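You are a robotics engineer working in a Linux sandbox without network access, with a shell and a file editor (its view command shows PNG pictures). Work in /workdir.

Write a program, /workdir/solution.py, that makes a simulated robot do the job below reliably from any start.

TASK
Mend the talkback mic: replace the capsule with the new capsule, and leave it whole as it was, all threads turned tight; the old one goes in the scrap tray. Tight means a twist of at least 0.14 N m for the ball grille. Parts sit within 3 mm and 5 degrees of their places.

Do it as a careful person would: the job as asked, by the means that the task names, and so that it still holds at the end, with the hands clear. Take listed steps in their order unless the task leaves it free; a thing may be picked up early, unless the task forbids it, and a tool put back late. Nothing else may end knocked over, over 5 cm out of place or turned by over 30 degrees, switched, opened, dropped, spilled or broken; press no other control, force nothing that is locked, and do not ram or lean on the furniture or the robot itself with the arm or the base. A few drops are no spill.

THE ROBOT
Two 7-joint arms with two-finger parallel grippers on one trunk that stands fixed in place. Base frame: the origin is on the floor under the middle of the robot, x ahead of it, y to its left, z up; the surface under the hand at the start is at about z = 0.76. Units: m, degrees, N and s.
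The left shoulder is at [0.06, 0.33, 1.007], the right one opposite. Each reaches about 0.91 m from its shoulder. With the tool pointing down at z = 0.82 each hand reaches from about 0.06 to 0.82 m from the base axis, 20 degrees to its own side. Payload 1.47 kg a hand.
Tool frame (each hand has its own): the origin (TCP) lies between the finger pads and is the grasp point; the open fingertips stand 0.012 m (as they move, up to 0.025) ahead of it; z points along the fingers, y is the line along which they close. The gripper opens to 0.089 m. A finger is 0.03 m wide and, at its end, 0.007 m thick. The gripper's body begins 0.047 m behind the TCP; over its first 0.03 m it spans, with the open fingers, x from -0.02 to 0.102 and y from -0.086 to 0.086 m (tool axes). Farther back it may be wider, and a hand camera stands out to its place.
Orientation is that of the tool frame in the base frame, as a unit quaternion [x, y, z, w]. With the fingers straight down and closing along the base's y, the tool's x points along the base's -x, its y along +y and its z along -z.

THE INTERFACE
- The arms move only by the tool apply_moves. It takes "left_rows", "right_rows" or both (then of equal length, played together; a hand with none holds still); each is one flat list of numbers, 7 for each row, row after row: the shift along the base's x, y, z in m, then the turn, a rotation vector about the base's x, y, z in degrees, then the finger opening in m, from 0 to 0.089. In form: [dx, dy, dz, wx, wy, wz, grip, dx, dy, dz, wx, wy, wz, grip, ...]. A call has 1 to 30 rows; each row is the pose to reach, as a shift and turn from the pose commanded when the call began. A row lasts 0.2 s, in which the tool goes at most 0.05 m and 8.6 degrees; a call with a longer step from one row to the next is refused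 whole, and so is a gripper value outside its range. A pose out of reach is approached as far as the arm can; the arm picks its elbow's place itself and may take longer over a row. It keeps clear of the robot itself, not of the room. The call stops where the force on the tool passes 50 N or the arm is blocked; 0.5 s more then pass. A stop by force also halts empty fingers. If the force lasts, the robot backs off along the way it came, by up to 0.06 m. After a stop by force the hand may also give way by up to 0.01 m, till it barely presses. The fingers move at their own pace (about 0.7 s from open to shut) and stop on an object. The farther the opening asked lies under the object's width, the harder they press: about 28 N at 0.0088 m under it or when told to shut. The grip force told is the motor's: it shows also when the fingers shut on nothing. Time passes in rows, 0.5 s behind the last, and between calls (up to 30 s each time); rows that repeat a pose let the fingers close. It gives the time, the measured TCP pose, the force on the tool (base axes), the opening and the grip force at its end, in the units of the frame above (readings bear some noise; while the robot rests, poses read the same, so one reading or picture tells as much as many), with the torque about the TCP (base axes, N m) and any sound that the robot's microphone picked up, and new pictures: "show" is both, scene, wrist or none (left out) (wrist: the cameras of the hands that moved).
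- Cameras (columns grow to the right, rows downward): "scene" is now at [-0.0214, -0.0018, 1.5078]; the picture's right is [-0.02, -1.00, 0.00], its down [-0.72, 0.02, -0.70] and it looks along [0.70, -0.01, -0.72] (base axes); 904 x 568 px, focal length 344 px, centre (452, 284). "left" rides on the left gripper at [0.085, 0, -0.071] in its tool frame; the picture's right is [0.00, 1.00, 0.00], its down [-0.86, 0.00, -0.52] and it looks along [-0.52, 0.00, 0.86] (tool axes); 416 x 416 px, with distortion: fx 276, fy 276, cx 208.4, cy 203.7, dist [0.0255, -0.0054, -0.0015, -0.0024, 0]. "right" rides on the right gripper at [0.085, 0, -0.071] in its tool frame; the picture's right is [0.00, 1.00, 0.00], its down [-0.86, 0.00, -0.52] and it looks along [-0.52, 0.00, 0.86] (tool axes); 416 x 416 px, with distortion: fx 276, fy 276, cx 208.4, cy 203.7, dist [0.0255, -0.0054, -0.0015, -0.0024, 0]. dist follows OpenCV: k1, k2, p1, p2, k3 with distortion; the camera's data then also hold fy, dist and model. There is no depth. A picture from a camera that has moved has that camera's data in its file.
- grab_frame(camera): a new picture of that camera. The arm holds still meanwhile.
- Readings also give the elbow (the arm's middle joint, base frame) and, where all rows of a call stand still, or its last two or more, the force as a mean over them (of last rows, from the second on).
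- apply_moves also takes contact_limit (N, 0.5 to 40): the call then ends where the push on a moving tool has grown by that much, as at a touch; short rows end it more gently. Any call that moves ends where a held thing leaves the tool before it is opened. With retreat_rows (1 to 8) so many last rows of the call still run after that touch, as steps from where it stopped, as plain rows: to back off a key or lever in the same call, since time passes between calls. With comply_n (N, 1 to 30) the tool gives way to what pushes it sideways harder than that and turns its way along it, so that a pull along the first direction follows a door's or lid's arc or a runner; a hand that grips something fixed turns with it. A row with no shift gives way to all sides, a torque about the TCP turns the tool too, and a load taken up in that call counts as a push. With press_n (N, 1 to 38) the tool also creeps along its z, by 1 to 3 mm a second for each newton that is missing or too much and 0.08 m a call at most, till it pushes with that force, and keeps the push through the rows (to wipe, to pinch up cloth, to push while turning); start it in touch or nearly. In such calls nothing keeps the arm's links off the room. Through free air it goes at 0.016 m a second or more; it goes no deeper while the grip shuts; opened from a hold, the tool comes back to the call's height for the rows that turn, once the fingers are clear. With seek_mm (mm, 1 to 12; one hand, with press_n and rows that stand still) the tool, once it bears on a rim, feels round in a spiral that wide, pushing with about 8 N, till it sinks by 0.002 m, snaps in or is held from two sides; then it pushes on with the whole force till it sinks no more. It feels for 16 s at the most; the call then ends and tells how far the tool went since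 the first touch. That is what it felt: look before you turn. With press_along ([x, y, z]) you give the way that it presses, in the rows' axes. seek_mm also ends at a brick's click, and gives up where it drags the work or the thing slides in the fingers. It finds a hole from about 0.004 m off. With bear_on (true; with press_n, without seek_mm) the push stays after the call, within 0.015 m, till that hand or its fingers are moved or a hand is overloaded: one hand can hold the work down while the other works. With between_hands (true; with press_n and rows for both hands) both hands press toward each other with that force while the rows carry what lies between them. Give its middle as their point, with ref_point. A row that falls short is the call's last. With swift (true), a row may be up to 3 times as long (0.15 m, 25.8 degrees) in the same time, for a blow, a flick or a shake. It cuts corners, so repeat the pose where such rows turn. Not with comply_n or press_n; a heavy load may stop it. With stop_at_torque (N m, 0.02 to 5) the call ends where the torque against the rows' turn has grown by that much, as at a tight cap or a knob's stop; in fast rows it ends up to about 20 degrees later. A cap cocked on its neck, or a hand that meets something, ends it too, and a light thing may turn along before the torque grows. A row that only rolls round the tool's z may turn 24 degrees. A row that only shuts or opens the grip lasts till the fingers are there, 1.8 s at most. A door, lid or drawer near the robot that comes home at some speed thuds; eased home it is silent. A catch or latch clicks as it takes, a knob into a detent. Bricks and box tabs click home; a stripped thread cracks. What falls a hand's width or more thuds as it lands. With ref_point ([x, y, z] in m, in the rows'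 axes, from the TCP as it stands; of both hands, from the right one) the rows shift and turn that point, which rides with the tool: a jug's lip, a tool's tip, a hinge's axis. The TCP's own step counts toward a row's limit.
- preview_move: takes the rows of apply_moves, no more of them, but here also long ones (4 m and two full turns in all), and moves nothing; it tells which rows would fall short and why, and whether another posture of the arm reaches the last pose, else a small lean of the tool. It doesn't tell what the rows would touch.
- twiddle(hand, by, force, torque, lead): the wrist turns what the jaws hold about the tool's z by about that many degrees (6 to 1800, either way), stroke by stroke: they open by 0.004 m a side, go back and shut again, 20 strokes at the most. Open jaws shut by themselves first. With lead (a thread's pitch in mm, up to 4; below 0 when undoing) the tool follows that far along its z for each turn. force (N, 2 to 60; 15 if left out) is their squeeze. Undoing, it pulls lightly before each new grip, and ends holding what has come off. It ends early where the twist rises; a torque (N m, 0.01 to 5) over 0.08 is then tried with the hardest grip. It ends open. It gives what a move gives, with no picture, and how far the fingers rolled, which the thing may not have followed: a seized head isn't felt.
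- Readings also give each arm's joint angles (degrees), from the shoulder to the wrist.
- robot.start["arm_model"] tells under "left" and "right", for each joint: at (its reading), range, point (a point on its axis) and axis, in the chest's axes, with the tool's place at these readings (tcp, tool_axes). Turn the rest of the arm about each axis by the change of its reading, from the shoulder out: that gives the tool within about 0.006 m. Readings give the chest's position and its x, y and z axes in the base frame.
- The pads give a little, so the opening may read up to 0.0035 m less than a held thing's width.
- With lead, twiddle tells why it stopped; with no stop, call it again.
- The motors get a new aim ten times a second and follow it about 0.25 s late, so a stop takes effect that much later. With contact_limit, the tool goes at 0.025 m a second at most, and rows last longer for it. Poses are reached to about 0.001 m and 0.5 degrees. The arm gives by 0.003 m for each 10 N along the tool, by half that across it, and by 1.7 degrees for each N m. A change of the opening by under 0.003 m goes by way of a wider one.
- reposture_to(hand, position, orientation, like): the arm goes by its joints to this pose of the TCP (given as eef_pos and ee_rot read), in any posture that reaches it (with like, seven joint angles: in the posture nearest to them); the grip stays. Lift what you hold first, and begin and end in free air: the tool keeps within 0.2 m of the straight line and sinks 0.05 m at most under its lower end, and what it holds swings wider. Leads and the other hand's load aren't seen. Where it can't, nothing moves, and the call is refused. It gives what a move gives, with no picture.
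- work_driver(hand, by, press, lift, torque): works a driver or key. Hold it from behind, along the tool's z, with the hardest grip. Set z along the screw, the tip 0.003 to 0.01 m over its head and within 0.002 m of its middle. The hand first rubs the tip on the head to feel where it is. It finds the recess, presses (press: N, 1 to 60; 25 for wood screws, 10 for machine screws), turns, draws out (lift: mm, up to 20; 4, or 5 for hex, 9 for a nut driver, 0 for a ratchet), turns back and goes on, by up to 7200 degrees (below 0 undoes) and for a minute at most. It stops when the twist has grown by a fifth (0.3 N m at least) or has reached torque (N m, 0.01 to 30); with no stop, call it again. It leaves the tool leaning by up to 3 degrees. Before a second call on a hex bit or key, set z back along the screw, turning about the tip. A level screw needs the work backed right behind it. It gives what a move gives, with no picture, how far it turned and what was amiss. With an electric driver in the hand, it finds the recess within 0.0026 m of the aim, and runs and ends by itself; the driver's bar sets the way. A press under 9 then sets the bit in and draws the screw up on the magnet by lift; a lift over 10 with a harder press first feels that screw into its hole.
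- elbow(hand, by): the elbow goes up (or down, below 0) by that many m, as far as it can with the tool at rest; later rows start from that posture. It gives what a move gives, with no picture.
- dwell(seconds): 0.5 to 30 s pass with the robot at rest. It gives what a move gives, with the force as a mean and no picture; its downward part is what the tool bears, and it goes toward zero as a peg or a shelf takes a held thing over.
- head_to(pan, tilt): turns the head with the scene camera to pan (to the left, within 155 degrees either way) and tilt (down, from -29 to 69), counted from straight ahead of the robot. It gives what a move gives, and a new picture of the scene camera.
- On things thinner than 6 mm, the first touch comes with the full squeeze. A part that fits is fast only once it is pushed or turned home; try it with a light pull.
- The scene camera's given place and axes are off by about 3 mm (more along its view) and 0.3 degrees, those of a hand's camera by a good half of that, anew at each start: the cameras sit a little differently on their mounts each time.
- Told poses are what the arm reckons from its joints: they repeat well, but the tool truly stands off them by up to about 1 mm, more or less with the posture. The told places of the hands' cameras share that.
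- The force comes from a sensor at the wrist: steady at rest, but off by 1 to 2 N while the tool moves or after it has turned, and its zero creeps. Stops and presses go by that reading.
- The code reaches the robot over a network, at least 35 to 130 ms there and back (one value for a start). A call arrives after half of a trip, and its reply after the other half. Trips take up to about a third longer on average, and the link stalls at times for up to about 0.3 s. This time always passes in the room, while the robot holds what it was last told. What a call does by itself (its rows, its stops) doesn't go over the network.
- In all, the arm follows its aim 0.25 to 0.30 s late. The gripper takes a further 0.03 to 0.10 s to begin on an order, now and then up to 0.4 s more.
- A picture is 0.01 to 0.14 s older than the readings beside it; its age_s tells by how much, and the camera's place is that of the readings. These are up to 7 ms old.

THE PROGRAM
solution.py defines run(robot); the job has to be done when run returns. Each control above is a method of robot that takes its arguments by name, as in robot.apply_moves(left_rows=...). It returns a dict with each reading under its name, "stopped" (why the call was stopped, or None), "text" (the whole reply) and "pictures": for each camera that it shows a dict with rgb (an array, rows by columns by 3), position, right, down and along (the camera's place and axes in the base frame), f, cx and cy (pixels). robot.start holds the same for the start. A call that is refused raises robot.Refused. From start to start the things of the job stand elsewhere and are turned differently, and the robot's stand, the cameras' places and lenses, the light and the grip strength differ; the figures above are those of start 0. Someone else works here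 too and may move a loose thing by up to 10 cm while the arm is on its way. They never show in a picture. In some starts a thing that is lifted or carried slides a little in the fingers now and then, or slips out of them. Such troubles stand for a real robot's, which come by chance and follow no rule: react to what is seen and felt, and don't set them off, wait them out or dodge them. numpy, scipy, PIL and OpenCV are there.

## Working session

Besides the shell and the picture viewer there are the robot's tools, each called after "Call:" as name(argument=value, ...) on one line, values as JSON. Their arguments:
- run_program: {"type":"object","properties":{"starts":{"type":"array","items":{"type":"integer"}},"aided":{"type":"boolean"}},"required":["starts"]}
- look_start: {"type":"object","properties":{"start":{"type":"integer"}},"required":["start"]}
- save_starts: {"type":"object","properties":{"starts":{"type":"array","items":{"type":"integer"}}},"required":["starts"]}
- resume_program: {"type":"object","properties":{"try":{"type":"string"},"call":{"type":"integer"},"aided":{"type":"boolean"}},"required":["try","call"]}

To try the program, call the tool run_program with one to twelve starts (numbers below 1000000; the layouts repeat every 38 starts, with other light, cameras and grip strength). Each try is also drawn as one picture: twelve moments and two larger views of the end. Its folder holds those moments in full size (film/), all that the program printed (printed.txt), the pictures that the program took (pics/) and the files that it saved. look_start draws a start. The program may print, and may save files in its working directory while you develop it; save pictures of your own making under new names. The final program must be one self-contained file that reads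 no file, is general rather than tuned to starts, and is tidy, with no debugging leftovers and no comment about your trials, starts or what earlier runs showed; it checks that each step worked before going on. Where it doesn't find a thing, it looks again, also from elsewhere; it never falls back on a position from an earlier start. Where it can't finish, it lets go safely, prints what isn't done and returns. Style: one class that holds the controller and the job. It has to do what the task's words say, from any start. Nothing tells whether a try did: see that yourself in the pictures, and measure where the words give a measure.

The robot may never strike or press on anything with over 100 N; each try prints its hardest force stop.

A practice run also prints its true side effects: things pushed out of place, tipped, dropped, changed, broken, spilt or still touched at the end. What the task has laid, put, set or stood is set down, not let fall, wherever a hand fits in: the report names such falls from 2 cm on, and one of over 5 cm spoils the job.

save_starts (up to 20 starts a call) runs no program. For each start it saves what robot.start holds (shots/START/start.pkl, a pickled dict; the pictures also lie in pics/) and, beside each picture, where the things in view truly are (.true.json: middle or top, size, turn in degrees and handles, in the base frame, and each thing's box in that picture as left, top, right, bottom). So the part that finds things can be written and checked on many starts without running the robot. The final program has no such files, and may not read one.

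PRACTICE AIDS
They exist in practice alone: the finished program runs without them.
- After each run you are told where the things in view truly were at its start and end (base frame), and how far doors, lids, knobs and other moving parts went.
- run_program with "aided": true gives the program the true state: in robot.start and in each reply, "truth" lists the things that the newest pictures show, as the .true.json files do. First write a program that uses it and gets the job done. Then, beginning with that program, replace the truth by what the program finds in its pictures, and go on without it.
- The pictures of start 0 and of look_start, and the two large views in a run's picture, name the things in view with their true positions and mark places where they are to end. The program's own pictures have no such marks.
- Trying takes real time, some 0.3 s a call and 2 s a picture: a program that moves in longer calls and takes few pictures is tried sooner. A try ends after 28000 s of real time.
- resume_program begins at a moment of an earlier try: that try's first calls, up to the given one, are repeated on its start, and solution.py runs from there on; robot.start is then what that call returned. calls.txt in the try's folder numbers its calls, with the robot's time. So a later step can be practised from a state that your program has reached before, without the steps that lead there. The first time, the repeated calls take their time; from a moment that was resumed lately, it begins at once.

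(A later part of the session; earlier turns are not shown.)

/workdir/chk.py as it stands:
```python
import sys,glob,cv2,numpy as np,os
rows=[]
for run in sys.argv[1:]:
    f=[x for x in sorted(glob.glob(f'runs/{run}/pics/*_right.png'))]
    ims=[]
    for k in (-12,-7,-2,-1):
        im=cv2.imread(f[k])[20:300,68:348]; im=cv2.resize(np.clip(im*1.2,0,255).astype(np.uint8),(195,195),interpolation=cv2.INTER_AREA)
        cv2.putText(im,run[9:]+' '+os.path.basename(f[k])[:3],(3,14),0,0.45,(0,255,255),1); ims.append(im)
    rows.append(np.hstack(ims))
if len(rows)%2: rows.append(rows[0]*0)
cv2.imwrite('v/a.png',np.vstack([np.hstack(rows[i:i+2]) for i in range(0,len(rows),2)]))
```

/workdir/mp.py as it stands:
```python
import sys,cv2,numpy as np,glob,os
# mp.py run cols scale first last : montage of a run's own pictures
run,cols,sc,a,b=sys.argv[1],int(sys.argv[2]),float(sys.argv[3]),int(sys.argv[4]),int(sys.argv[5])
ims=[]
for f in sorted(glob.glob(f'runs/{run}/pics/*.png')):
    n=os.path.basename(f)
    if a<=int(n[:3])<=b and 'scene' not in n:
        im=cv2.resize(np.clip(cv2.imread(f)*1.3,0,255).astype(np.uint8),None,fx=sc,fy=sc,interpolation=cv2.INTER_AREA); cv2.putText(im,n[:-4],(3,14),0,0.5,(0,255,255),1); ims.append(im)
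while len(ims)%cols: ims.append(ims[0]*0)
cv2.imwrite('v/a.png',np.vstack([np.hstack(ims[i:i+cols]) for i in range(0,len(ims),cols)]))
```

View /workdir/v/a.png

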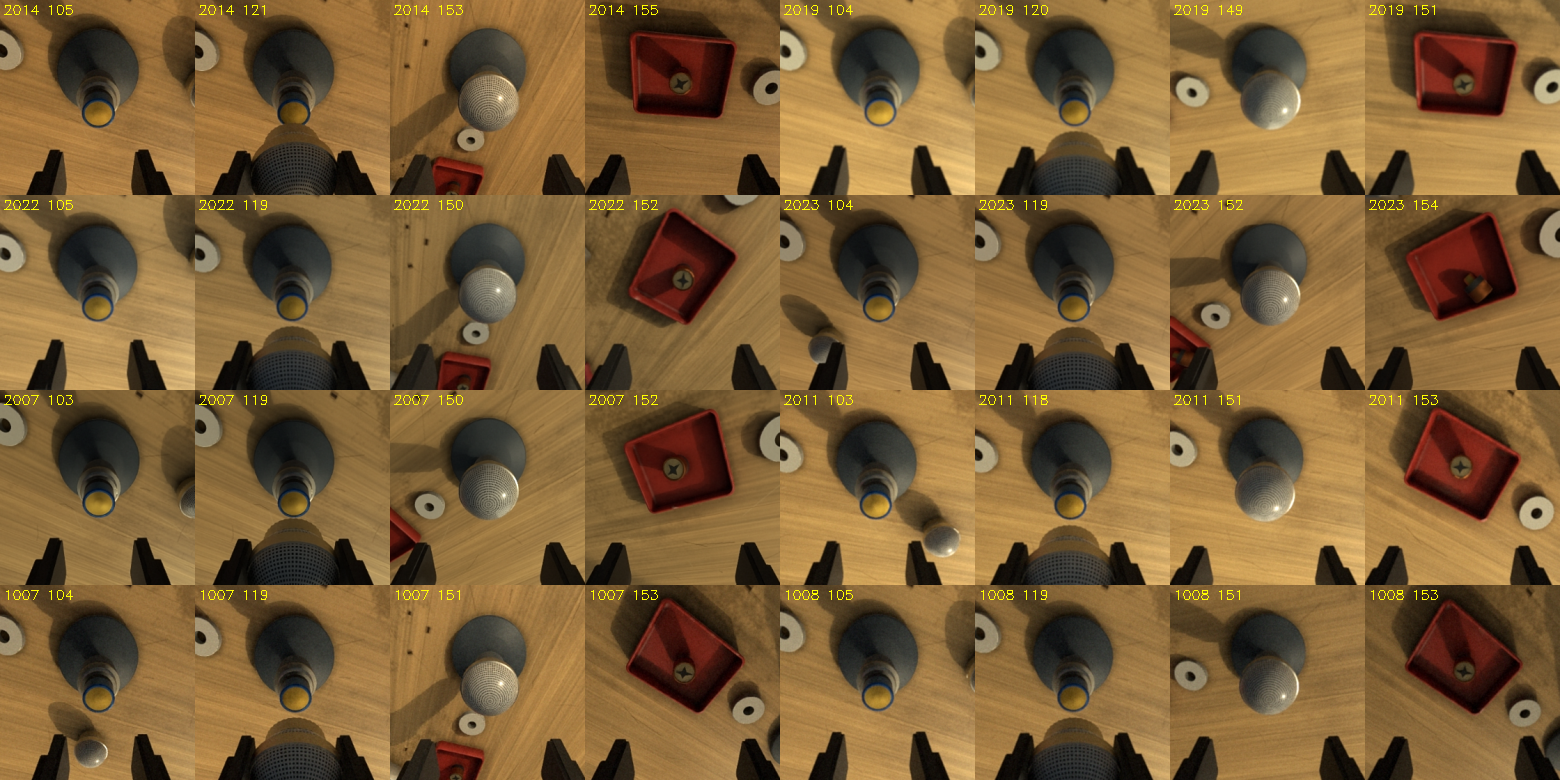

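View /workdir/runs/041_start2023/film.png

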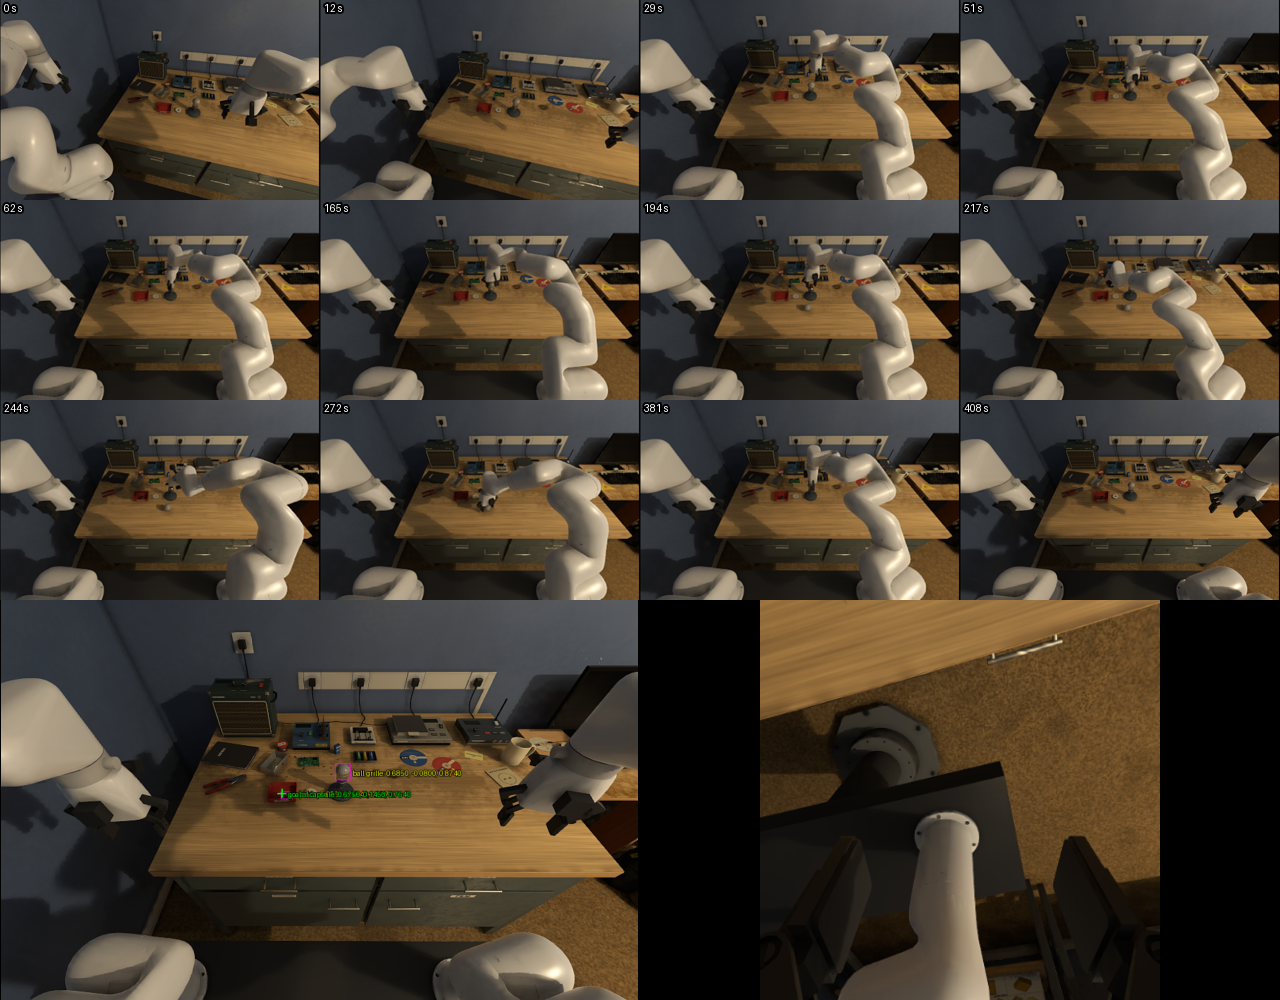

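Call:
run_program(starts=[2024,2025,2026,2027,2028,2029,2030,2031,2032,2033,2034,2035])

```text
start 2024: the program ran to its end; ended at 383 s after 136 calls; force stops 0; side effects: none; picture: runs/042_start2024/film.png
truly, at the start (base frame, m): new capsule middle [0.578, -0.115, 0.778], turned -112.0 degrees; ball grille middle [0.585, -0.23, 0.874], turned -90.0 degrees; scrap tray top [0.575, -0.005, 0.764], turned -88.0 degrees; talkback microphone middle [0.585, -0.23, 0.808], turned -90.0 degrees; capsule holder middle [0.578, -0.115, 0.766], turned -112.0 degrees; scrap tray middle [0.575, -0.005, 0.772], turned -88.0 degrees
truly, at the end (base frame, m): new capsule middle [0.585, -0.231, 0.863], turned -133.0 degrees; ball grille middle [0.585, -0.231, 0.874], turned 90.0 degrees; capsule middle [0.572, -0.006, 0.779], turned -69.0 degrees; scrap tray top [0.576, -0.004, 0.764], turned -88.0 degrees
truly, parts that move: heat knob turns from 0 (shut) to 270 (open) degrees: 0 at the start, 0 to 0 on the way, 0 at the end; left spring contact slides from 0 (shut) to 5 (open) mm: -0 at the start, -0 to -0 on the way, -0 at the end; soldering station switch turns from -12 (shut) to 12 (open) degrees: -12 at the start, -12 to -12 on the way, -12 at the end; lead drawer slides from 0 (shut) to 320 (open) mm: 0 at the start, 0 to 0 on the way, 0 at the end; tool drawer slides from 0 (shut) to 320 (open) mm: 0 at the start, 0 to 0 on the way, 0 at the end
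The ball grille is tightened with 0.24 N m.
The mic is mended.

start 2025: the program ran to its end; ended at 402 s after 136 calls; force stops 0; side effects: none; picture: runs/042_start2025/film.png
truly, at the start (base frame, m): new capsule middle [0.783, -0.112, 0.775], turned 43.0 degrees; ball grille middle [0.685, -0.23, 0.874], turned -90.0 degrees; scrap tray top [0.675, -0.005, 0.764], turned -88.0 degrees; talkback microphone middle [0.685, -0.23, 0.808], turned -90.0 degrees; capsule holder middle [0.675, -0.115, 0.766], turned -90.0 degrees
truly, at the end (base frame, m): new capsule middle [0.685, -0.231, 0.863], turned 28.0 degrees; ball grille middle [0.685, -0.231, 0.874], turned -87.0 degrees; capsule middle [0.674, -0.005, 0.779], turned -71.0 degrees; scrap tray top [0.675, -0.005, 0.764], turned -88.0 degrees
truly, parts that move: left spring contact slides from 0 (shut) to 5 (open) mm: -0 at the start, -0 to -0 on the way, -0 at the end; heat knob turns from 0 (shut) to 270 (open) degrees: 0 at the start, 0 to 0 on the way, 0 at the end; soldering station switch turns from -12 (shut) to 12 (open) degrees: -12 at the start, -12 to -12 on the way, -12 at the end; lead drawer slides from 0 (shut) to 320 (open) mm: 0 at the start, 0 to 0 on the way, 0 at the end; tool drawer slides from 0 (shut) to 320 (open) mm: 0 at the start, 0 to 0 on the way, 0 at the end
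The ball grille is tightened with 0.24 N m.
The mic is mended.

start 2026: the program ran to its end; ended at 408 s after 139 calls; force stops 0; side effects: none; picture: runs/042_start2026/film.png
truly, at the start (base frame, m): new capsule middle [0.732, -0.033, 0.775], turned -177.0 degrees; ball grille middle [0.685, -0.13, 0.874], turned -90.0 degrees; scrap tray top [0.675, 0.095, 0.764], turned -88.0 degrees
truly, at the end (base frame, m): new capsule middle [0.685, -0.13, 0.863], turned 173.0 degrees; ball grille middle [0.685, -0.13, 0.874], turned -77.0 degrees; capsule middle [0.677, 0.096, 0.779], turned -74.0 degrees; scrap tray top [0.675, 0.095, 0.764], turned -88.0 degrees
truly, parts that move: left spring contact slides from 0 (shut) to 5 (open) mm: -0 at the start, -0 to -0 on the way, -0 at the end; heat knob turns from 0 (shut) to 270 (open) degrees: 0 at the start, 0 to 0 on the way, 0 at the end; soldering station switch turns from -12 (shut) to 12 (open) degrees: -12 at the start, -12 to -12 on the way, -12 at the end; lead drawer slides from 0 (shut) to 320 (open) mm: 0 at the start, 0 to 0 on the way, 0 at the end; tool drawer slides from 0 (shut) to 320 (open) mm: 0 at the start, 0 to 0 on the way, 0 at the end
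The ball grille is tightened with 0.22 N m.
The mic is mended.

start 2027: the program ran to its end; ended at 469 s after 158 calls; force stops 0; side effects: none; picture: runs/042_start2027/film.png
truly, at the start (base frame, m): new capsule middle [0.608, -0.194, 0.775], turned 7.0 degrees; ball grille middle [0.635, -0.08, 0.874], turned -90.0 degrees; scrap tray top [0.625, 0.145, 0.764], turned -88.0 degrees; talkback microphone middle [0.635, -0.08, 0.808], turned -90.0 degrees; scrap tray middle [0.625, 0.145, 0.772], turned -88.0 degrees; capsule holder middle [0.625, 0.035, 0.766], turned -90.0 degrees
truly, at the end (base frame, m): new capsule middle [0.635, -0.08, 0.863], turned 49.0 degrees; ball grille middle [0.635, -0.08, 0.874], turned -81.0 degrees; capsule middle [0.627, 0.148, 0.779], turned -73.0 degrees; scrap tray top [0.625, 0.145, 0.764], turned -88.0 degrees
truly, parts that move: left spring contact slides from 0 (shut) to 5 (open) mm: -0 at the start, -0 to -0 on the way, -0 at the end; heat knob turns from 0 (shut) to 270 (open) degrees: 0 at the start, 0 to 0 on the way, 0 at the end; soldering station switch turns from -12 (shut) to 12 (open) degrees: -12 at the start, -12 to -12 on the way, -12 at the end; tool drawer slides from 0 (shut) to 320 (open) mm: 0 at the start, 0 to 0 on the way, 0 at the end; lead drawer slides from 0 (shut) to 320 (open) mm: 0 at the start, 0 to 0 on the way, 0 at the end
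The ball grille is tightened with 0.22 N m.
The mic is mended.

start 2028: the program ran to its end; ended at 422 s after 145 calls; force stops 0; side effects: none; picture: runs/042_start2028/film.png
truly, at the start (base frame, m): new capsule middle [0.616, -0.003, 0.775], turned 12.0 degrees; ball grille middle [0.685, -0.13, 0.874], turned -90.0 degrees; scrap tray top [0.675, 0.095, 0.764], turned -88.0 degrees; scrap tray middle [0.675, 0.095, 0.772], turned -88.0 degrees
truly, at the end (base frame, m): new capsule middle [0.685, -0.131, 0.863], turned -6.0 degrees; ball grille middle [0.685, -0.131, 0.874], turned 163.0 degrees; capsule middle [0.677, 0.096, 0.779], turned -73.0 degrees; scrap tray top [0.675, 0.095, 0.764], turned -88.0 degrees
truly, parts that move: heat knob turns from 0 (shut) to 270 (open) degrees: 0 at the start, 0 to 0 on the way, 0 at the end; soldering station switch turns from -12 (shut) to 12 (open) degrees: -12 at the start, -12 to -12 on the way, -12 at the end; left spring contact slides from 0 (shut) to 5 (open) mm: -0 at the start, -0 to -0 on the way, -0 at the end; tool drawer slides from 0 (shut) to 320 (open) mm: 0 at the start, 0 to 0 on the way, 0 at the end
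Setback: the ball grille has moved.
The ball grille is tightened with 0.25 N m.
The mic is mended.

start 2029: the program ran to its end; ended at 420 s after 139 calls; force stops 0; side effects: none; picture: runs/042_start2029/film.png
truly, at the start (base frame, m): new capsule middle [0.677, 0.065, 0.778], turned -73.0 degrees; ball grille middle [0.685, -0.03, 0.874], turned -90.0 degrees; scrap tray top [0.675, 0.195, 0.764], turned -88.0 degrees; scrap tray middle [0.675, 0.195, 0.772], turned -88.0 degrees; capsule holder middle [0.677, 0.065, 0.766], turned -73.0 degrees; talkback microphone middle [0.685, -0.03, 0.808], turned -90.0 degrees; tool drawer middle [0.53, 0.185, 0.623], slid to 0.0 (shut 0.0, open 0.32)
truly, at the end (base frame, m): new capsule middle [0.685, -0.028, 0.863], turned -105.0 degrees; ball grille middle [0.685, -0.028, 0.874], turned -77.0 degrees; capsule middle [0.659, 0.177, 0.777], turned -59.0 degrees; scrap tray top [0.675, 0.195, 0.764], turned -88.0 degrees
truly, parts that move: tool drawer slides from 0 (shut) to 320 (open) mm: 0 at the start, 0 to 0 on the way, 0 at the end; heat knob turns from 0 (shut) to 270 (open) degrees: 0 at the start, 0 to 0 on the way, 0 at the end; soldering station switch turns from -12 (shut) to 12 (open) degrees: -12 at the start, -12 to -12 on the way, -12 at the end; left spring contact slides from 0 (shut) to 5 (open) mm: -0 at the start, -0 to -0 on the way, -0 at the end; lead drawer slides from 0 (shut) to 320 (open) mm: 0 at the start, 0 to 0 on the way, 0 at the end
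Setback: the mic isn't where it was.
The ball grille is tightened with 0.23 N m.
The mic is mended.

start 2030: the program ran to its end; ended at 403 s after 136 calls; force stops 0; side effects: none; picture: runs/042_start2030/film.png
truly, at the start (base frame, m): new capsule middle [0.692, 0.115, 0.775], turned -86.0 degrees; ball grille middle [0.585, -0.03, 0.874], turned -90.0 degrees; scrap tray top [0.575, 0.195, 0.764], turned -88.0 degrees; talkback microphone middle [0.585, -0.03, 0.808], turned -90.0 degrees; scrap tray middle [0.575, 0.195, 0.772], turned -88.0 degrees; capsule holder middle [0.575, 0.085, 0.766], turned -90.0 degrees
truly, at the end (base frame, m): new capsule middle [0.585, -0.031, 0.863], turned -95.0 degrees; ball grille middle [0.585, -0.031, 0.874], turned -103.0 degrees; capsule middle [0.577, 0.196, 0.779], turned -74.0 degrees; scrap tray top [0.575, 0.195, 0.764], turned -88.0 degrees
truly, parts that move: heat knob turns from 0 (shut) to 270 (open) degrees: 0 at the start, 0 to 0 on the way, 0 at the end; left spring contact slides from 0 (shut) to 5 (open) mm: -0 at the start, -0 to -0 on the way, -0 at the end; soldering station switch turns from -12 (shut) to 12 (open) degrees: -12 at the start, -12 to -12 on the way, -12 at the end; right spring contact slides from 0 (shut) to 5 (open) mm: -0 at the start, -0 to -0 on the way, -0 at the end; tool drawer slides from 0 (shut) to 320 (open) mm: 0 at the start, 0 to 0 on the way, 0 at the end
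The ball grille is tightened with 0.22 N m.
The mic is mended.

start 2031: the program ran to its end; ended at 398 s after 136 calls; force stops 0; side effects: none; picture: runs/042_start2031/film.png
truly, at the start (base frame, m): new capsule middle [0.579, -0.178, 0.775], turned -129.0 degrees; ball grille middle [0.635, -0.08, 0.874], turned -90.0 degrees; scrap tray top [0.625, 0.145, 0.764], turned -88.0 degrees; talkback microphone middle [0.635, -0.08, 0.808], turned -90.0 degrees; capsule holder middle [0.625, 0.035, 0.766], turned -90.0 degrees
truly, at the end (base frame, m): new capsule middle [0.635, -0.08, 0.863], turned -121.0 degrees; ball grille middle [0.635, -0.08, 0.874], turned -76.0 degrees; capsule middle [0.626, 0.146, 0.779], turned -73.0 degrees; scrap tray top [0.626, 0.145, 0.764], turned -88.0 degrees
truly, parts that move: heat knob turns from 0 (shut) to 270 (open) degrees: 0 at the start, 0 to 0 on the way, 0 at the end; left spring contact slides from 0 (shut) to 5 (open) mm: -0 at the start, -0 to -0 on the way, -0 at the end; soldering station switch turns from -12 (shut) to 12 (open) degrees: -12 at the start, -12 to -12 on the way, -12 at the end; right spring contact slides from 0 (shut) to 5 (open) mm: -0 at the start, -0 to -0 on the way, -0 at the end; tool drawer slides from 0 (shut) to 320 (open) mm: 0 at the start, 0 to 0 on the way, 0 at the end; lead drawer slides from 0 (shut) to 320 (open) mm: 0 at the start, 0 to 0 on the way, 0 at the end
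The ball grille is tightened with 0.23 N m.
The mic is mended.

start 2032: the program ran to its end; ended at 401 s after 134 calls; force stops 0; side effects: none; picture: runs/042_start2032/film.png
truly, at the start (base frame, m): new capsule middle [0.676, 0.072, 0.778], turned -80.0 degrees; ball grille middle [0.635, -0.03, 0.874], turned -90.0 degrees; scrap tray top [0.625, 0.195, 0.764], turned -88.0 degrees; scrap tray middle [0.625, 0.195, 0.772], turned -88.0 degrees; talkback microphone middle [0.635, -0.03, 0.808], turned -90.0 degrees; capsule holder middle [0.676, 0.072, 0.766], turned -80.0 degrees; tool drawer middle [0.48, 0.185, 0.623], slid to 0.0 (shut 0.0, open 0.32); pliers middle [0.674, 0.425, 0.768], turned -62.0 degrees
truly, at the end (base frame, m): new capsule middle [0.636, -0.031, 0.863], turned -80.0 degrees; ball grille middle [0.636, -0.031, 0.874], turned -87.0 degrees; capsule middle [0.628, 0.198, 0.779], turned -74.0 degrees; scrap tray top [0.626, 0.195, 0.764], turned -88.0 degrees
truly, parts that move: tool drawer slides from 0 (shut) to 320 (open) mm: 0 at the start, 0 to 0 on the way, 0 at the end; left spring contact slides from 0 (shut) to 5 (open) mm: -0 at the start, -0 to -0 on the way, -0 at the end; heat knob turns from 0 (shut) to 270 (open) degrees: 0 at the start, 0 to 0 on the way, 0 at the end; soldering station switch turns from -12 (shut) to 12 (open) degrees: -12 at the start, -12 to -12 on the way, -12 at the end; right spring contact slides from 0 (shut) to 5 (open) mm: -0 at the start, -0 to -0 on the way, -0 at the end; lead drawer slides from 0 (shut) to 320 (open) mm: 0 at the start, 0 to 0 on the way, 0 at the end
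The ball grille is tightened with 0.24 N m.
The mic is mended.

start 2033: the program ran to its end; ended at 454 s after 167 calls; force stops 0; side effects: none; picture: runs/042_start2033/film.png
truly, at the start (base frame, m): new capsule middle [0.698, -0.037, 0.775], turned -117.0 degrees; ball grille middle [0.635, -0.13, 0.874], turned -90.0 degrees; scrap tray top [0.625, 0.095, 0.764], turned -88.0 degrees; scrap tray middle [0.625, 0.095, 0.772], turned -88.0 degrees; capsule holder middle [0.625, -0.015, 0.766], turned -90.0 degrees; talkback microphone middle [0.635, -0.13, 0.808], turned -90.0 degrees
truly, at the end (base frame, m): new capsule middle [0.631, -0.131, 0.863], turned -118.0 degrees; ball grille middle [0.631, -0.131, 0.874], turned -8.0 degrees; capsule middle [0.623, 0.094, 0.779], turned -68.0 degrees; scrap tray top [0.625, 0.095, 0.764], turned -88.0 degrees
truly, parts that move: left spring contact slides from 0 (shut) to 5 (open) mm: -0 at the start, -0 to -0 on the way, -0 at the end; heat knob turns from 0 (shut) to 270 (open) degrees: 0 at the start, 0 to 0 on the way, 0 at the end; soldering station switch turns from -12 (shut) to 12 (open) degrees: -12 at the start, -12 to -12 on the way, -12 at the end; right spring contact slides from 0 (shut) to 5 (open) mm: -0 at the start, -0 to -0 on the way, -0 at the end; lead drawer slides from 0 (shut) to 320 (open) mm: 0 at the start, 0 to 0 on the way, 0 at the end; tool drawer slides from 0 (shut) to 320 (open) mm: 0 at the start, 0 to 0 on the way, 0 at the end
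Setback: the mic has moved.
The ball grille is tightened with 0.23 N m.
The mic is mended.

start 2034: the program ran to its end; ended at 380 s after 135 calls; force stops 0; side effects: none; picture: runs/042_start2034/film.png
truly, at the start (base frame, m): new capsule middle [0.684, -0.137, 0.775], turned -60.0 degrees; ball grille middle [0.585, -0.13, 0.874], turned -90.0 degrees; scrap tray top [0.575, 0.095, 0.764], turned -88.0 degrees; talkback microphone middle [0.585, -0.13, 0.808], turned -90.0 degrees; capsule holder middle [0.575, -0.015, 0.766], turned -90.0 degrees; scrap tray middle [0.575, 0.095, 0.772], turned -88.0 degrees
truly, at the end (base frame, m): ball grille middle [0.585, -0.13, 0.874], turned 100.0 degrees; capsule middle [0.573, 0.093, 0.779], turned -71.0 degrees; scrap tray top [0.575, 0.096, 0.764], turned -88.0 degrees
truly, parts that move: left spring contact slides from 0 (shut) to 5 (open) mm: -0 at the start, -0 to -0 on the way, -0 at the end; heat knob turns from 0 (shut) to 270 (open) degrees: 0 at the start, 0 to 0 on the way, 0 at the end; soldering station switch turns from -12 (shut) to 12 (open) degrees: -12 at the start, -12 to -12 on the way, -12 at the end; right spring contact slides from 0 (shut) to 5 (open) mm: -0 at the start, -0 to -0 on the way, -0 at the end; tool drawer slides from 0 (shut) to 320 (open) mm: 0 at the start, 0 to 0 on the way, 0 at the end
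The ball grille is tightened with 0.24 N m.
The mic is mended.

start 2035: the program ran to its end; ended at 408 s after 144 calls; force stops 0; side effects: none; picture: runs/042_start2035/film.png
truly, at the start (base frame, m): new capsule middle [0.649, -0.15, 0.775], turned -104.0 degrees; ball grille middle [0.685, -0.03, 0.874], turned -90.0 degrees; scrap tray top [0.675, 0.195, 0.764], turned -88.0 degrees; talkback microphone middle [0.685, -0.03, 0.808], turned -90.0 degrees
truly, at the end (base frame, m): new capsule middle [0.685, -0.031, 0.863], turned -87.0 degrees; ball grille middle [0.685, -0.031, 0.874], turned -84.0 degrees; capsule middle [0.655, 0.185, 0.777], turned -58.0 degrees; scrap tray top [0.676, 0.195, 0.764], turned -88.0 degrees
truly, parts that move: left spring contact slides from 0 (shut) to 5 (open) mm: -0 at the start, -0 to -0 on the way, -0 at the end; heat knob turns from 0 (shut) to 270 (open) degrees: 0 at the start, 0 to 0 on the way, 0 at the end; right spring contact slides from 0 (shut) to 5 (open) mm: -0 at the start, -0 to -0 on the way, -0 at the end; tool drawer slides from 0 (shut) to 320 (open) mm: 0 at the start, 0 to 0 on the way, 0 at the end; soldering station switch turns from -12 (shut) to 12 (open) degrees: -12 at the start, -12 to -12 on the way, -12 at the end; lead drawer slides from 0 (shut) to 320 (open) mm: 0 at the start, 0 to 0 on the way, 0 at the end
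The ball grille is tightened with 0.23 N m.
The mic is mended.
```

```bash
cd /workdir && cmp solution.py final_c.py && cmp solution.py runs/042_start2035/solution.py && echo same; for s in 2027 2028 2029 2033; do echo $s $(ls runs/042_start$s/pics/*_right.png | xargs -n1 basename | cut -c1-3 | tr '\n' ' '); done; python mp.py 042_start2033 7 0.53 70 200; cp v/a.png v/b.png; python mp.py 042_start2028 7 0.53 98 150
```

```text
same
2027 000 007 010 013 015 018 020 024 045 053 055 057 060 066 073 075 078 080 082 085 088 093 100 102 104 107 110 115 119 131 133 135 137 140 146 148 158 160 163 178 180
2028 000 007 010 013 015 018 020 024 044 051 054 056 059 065 072 074 076 078 081 084 089 093 102 105 107 109 115 117 119 123 126 130 133 142 144 148 163 165
2029 000 008 010 013 017 020 022 026 048 055 057 059 062 068 075 077 080 082 084 088 092 096 105 108 110 112 115 121 123 138 140 143 158 160
2033 000 007 010 012 015 018 020 024 047 054 056 058 062 068 074 077 079 081 084 087 092 096 106 108 110 112 116 121 123 131 134 142 144 147 149 152 157 159 169 171 174 189 191
```

View /workdir/v/b.png

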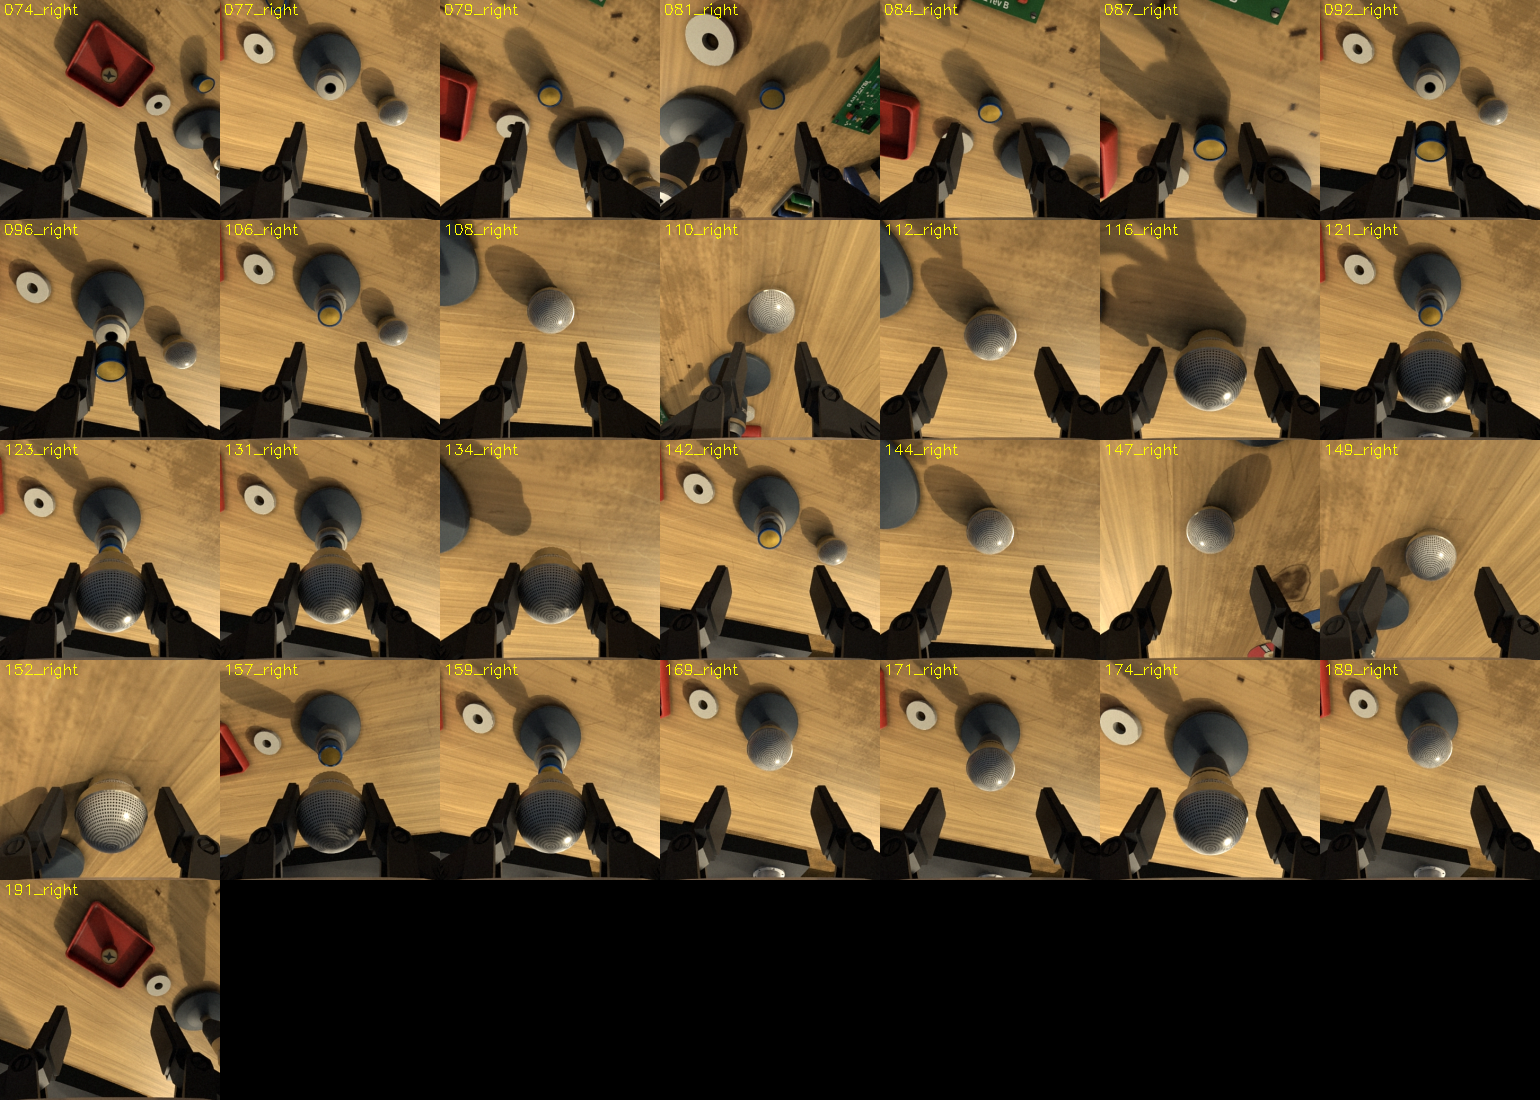

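View /workdir/v/a.png

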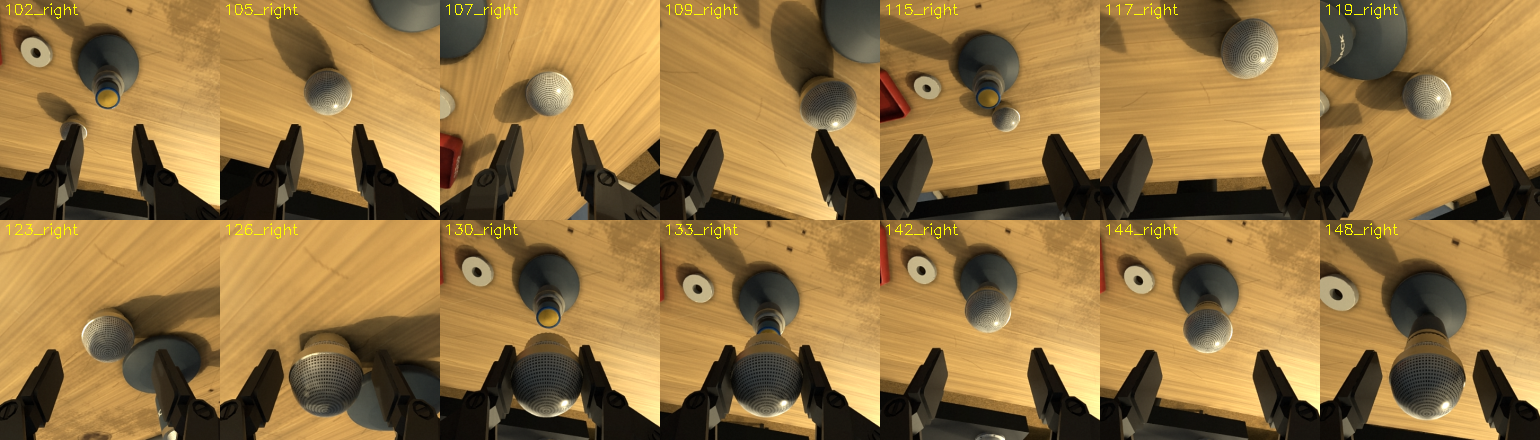

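```bash
cd /workdir && python mp.py 042_start2027 7 0.53 73 137; cp v/a.png v/b.png; python mp.py 042_start2029 7 0.53 96 160; cp v/a.png v/c.png; python chk.py 042_start2034 042_start2035; python - <<'E'
import cv2,numpy as np
a,b,c=[cv2.imread(f'/workdir/v/{x}.png') for x in 'abc']; w=max(x.shape[1] for x in(a,b,c))
cv2.imwrite('/workdir/v/d.png',np.vstack([np.pad(x,((0,8),(0,w-x.shape[1]),(0,0))) for x in (b,c,a)]))
E
sed -n '95,139p' runs/042_start2029/calls.txt | tr '\n' ';'; grep -h 'tightened' runs/04[12]_*/printed.txt | grep -o '0\.[0-9]*' | sort | uniq -c; cat runs/04[12]_*/printed.txt | grep -c 'mic is mended'; grep -H Setback runs/04[12]_*/printed.txt
```

```text
95 265.1 s apply_moves;96 265.2 s grab_frame;97 266.3 s apply_moves;98 268.1 s apply_moves;99 269.7 s apply_moves;100 271.8 s apply_moves;101 271.8 s grab_frame;102 273.5 s apply_moves;103 273.5 s grab_frame;104 274.9 s apply_moves;105 276.1 s apply_moves;106 277.0 s apply_moves;107 279.6 s apply_moves;108 280.8 s dwell;109 282.4 s apply_moves;110 283.4 s apply_moves;111 291.4 s apply_moves;112 292.1 s apply_moves;113 294.8 s apply_moves;114 297.7 s reposture_to;115 302.5 s apply_moves;116 302.6 s grab_frame;117 304.7 s apply_moves;118 304.8 s grab_frame;119 306.0 s apply_moves;120 308.4 s apply_moves;121 308.5 s grab_frame;122 309.5 s apply_moves;123 360.5 s twiddle;124 396.0 s twiddle;125 397.3 s apply_moves;126 398.3 s apply_moves;127 400.3 s apply_moves;128 401.3 s apply_moves;129 402.5 s apply_moves;130 403.7 s apply_moves;131 405.7 s apply_moves;132 407.0 s apply_moves;133 408.5 s apply_moves;134 408.5 s grab_frame;135 411.4 s apply_moves;136 411.5 s grab_frame;137 413.1 s apply_moves;138 414.5 s apply_moves;139 419.9 s apply_moves;      6 0.22
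      8 0.23
      7 0.24
      2 0.25
      1 0.26
24
runs/042_start2028/printed.txt:Setback: the ball grille has moved.
runs/042_start2029/printed.txt:Setback: the mic isn't where it was.
runs/042_start2033/printed.txt:Setback: the mic has moved.
```

View /workdir/v/d.png

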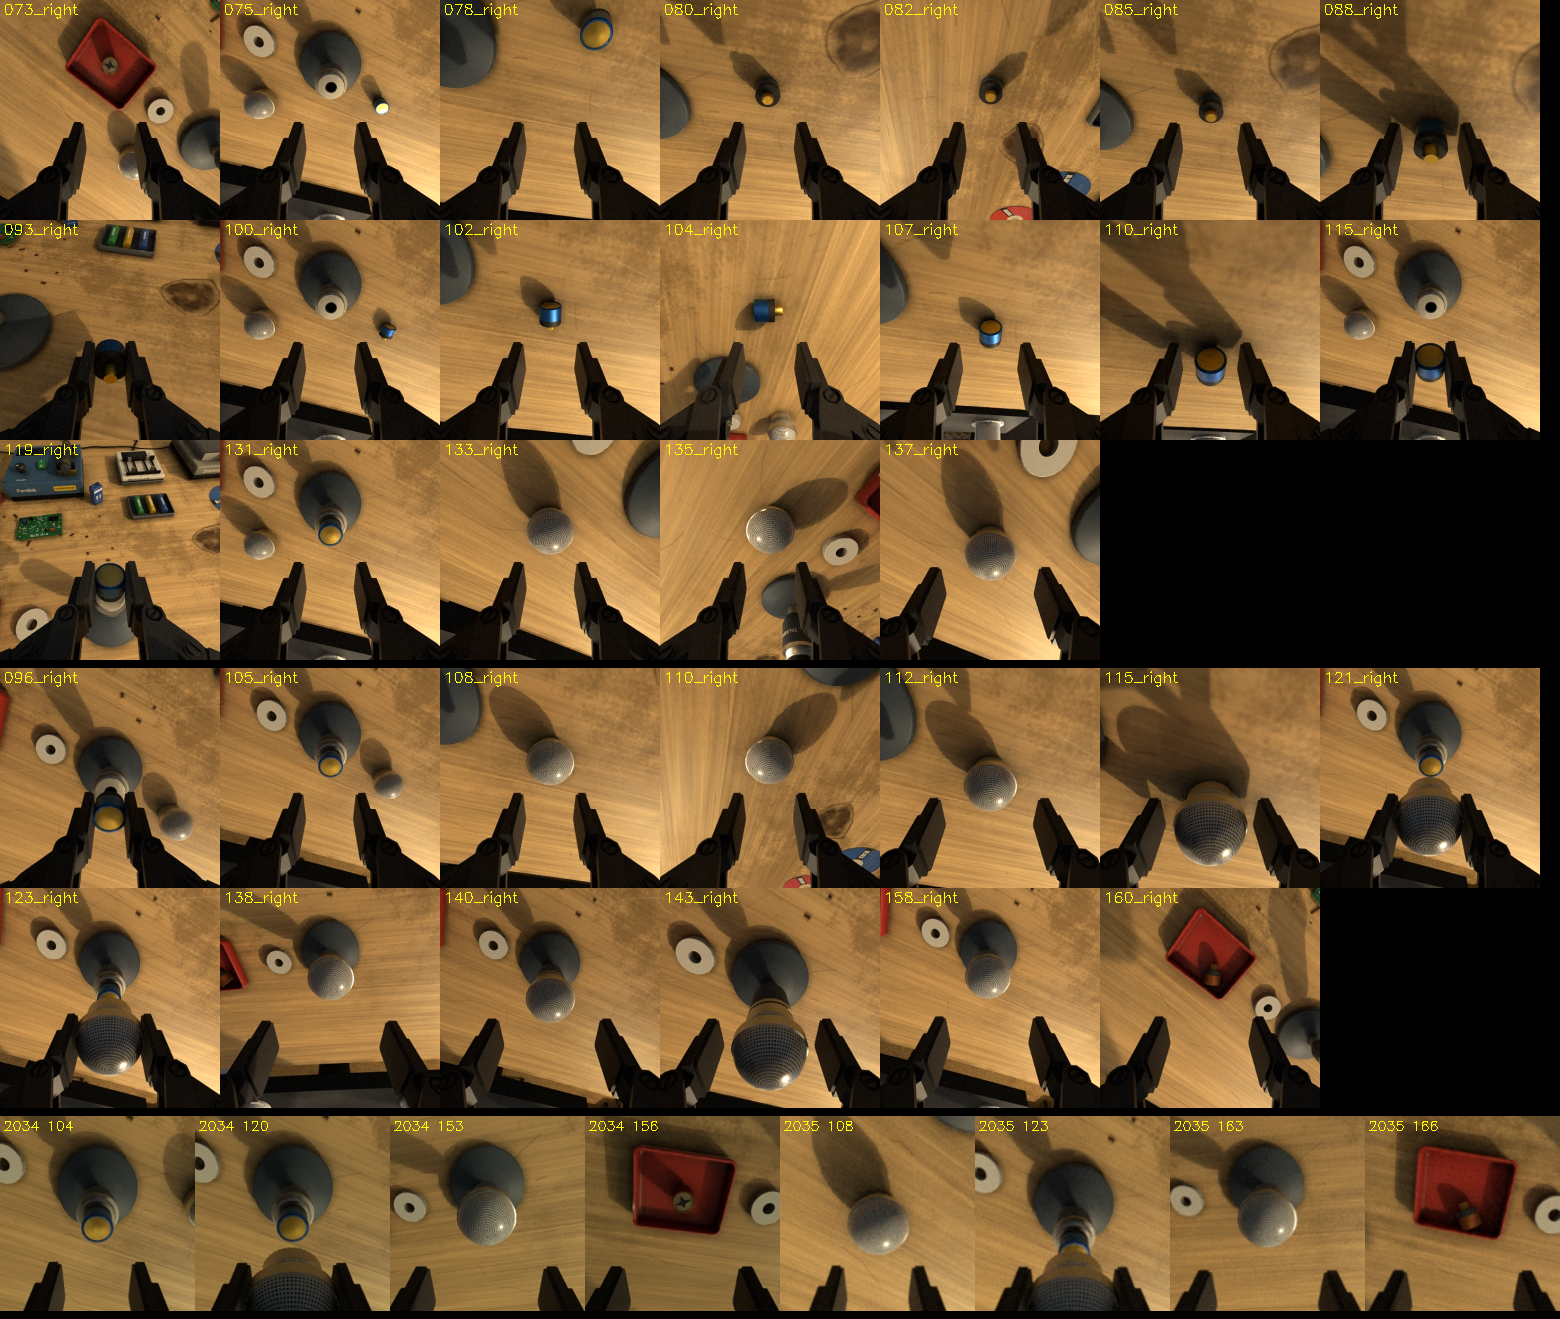

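```bash
cd /workdir && python mp.py 042_start2035 7 0.53 108 166; sed -n '98,122p' runs/042_start2035/calls.txt | tr '\n' ';'; echo; for d in runs/04[12]_*; do echo -n "${d: -4}:$(ls $d/pics/*_right.png | wc -l) "; done; echo; python -m py_compile solution.py && cmp solution.py final_c.py && grep -cE 'truth|pickle|open\(|Spy|experiment' solution.py; tail -4 solution.py
```

```text
98 267.1 s apply_moves;99 268.8 s apply_moves;100 271.1 s apply_moves;101 271.2 s grab_frame;102 273.1 s apply_moves;103 273.1 s grab_frame;104 274.5 s apply_moves;105 275.9 s apply_moves;106 276.9 s apply_moves;107 279.3 s apply_moves;108 280.5 s dwell;109 282.5 s apply_moves;110 282.6 s grab_frame;111 284.0 s apply_moves;112 285.4 s apply_moves;113 286.5 s apply_moves;114 289.3 s apply_moves;115 290.5 s dwell;116 292.1 s apply_moves;117 293.7 s apply_moves;118 295.1 s apply_moves;119 295.2 s grab_frame;120 296.8 s apply_moves;121 296.9 s grab_frame;122 298.2 s apply_moves;
2012:34 2013:34 2014:34 2015:34 2016:34 2017:34 2018:34 2019:34 2020:34 2021:34 2022:35 2023:34 2024:34 2025:34 2026:35 2027:41 2028:38 2029:34 2030:34 2031:34 2032:34 2033:43 2034:34 2035:35 
0


def run(robot):
    MicMender(robot).mend()
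```

View /workdir/v/a.png

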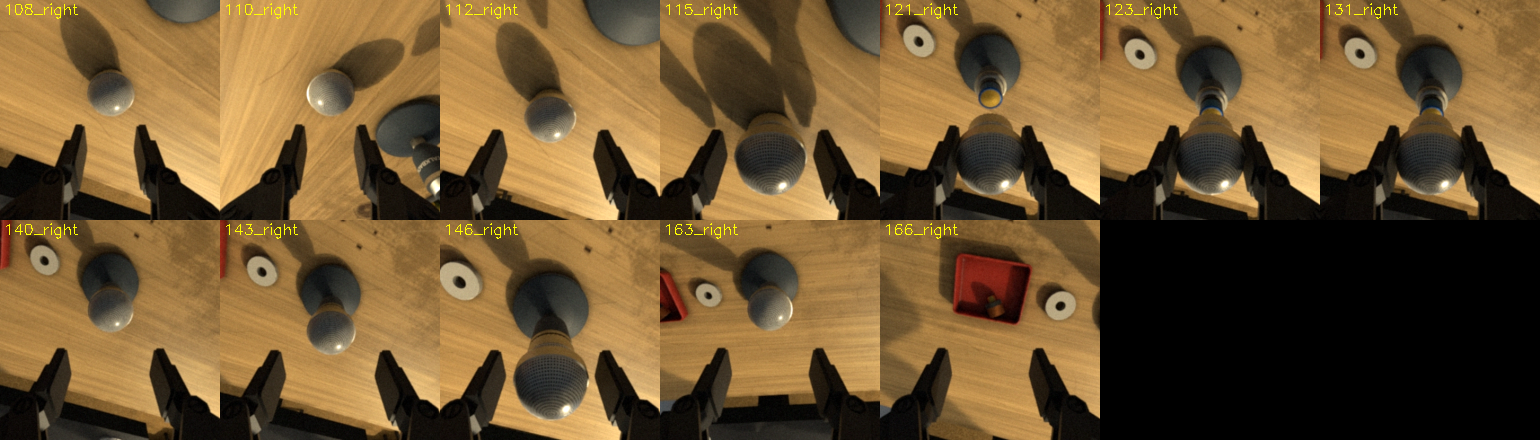

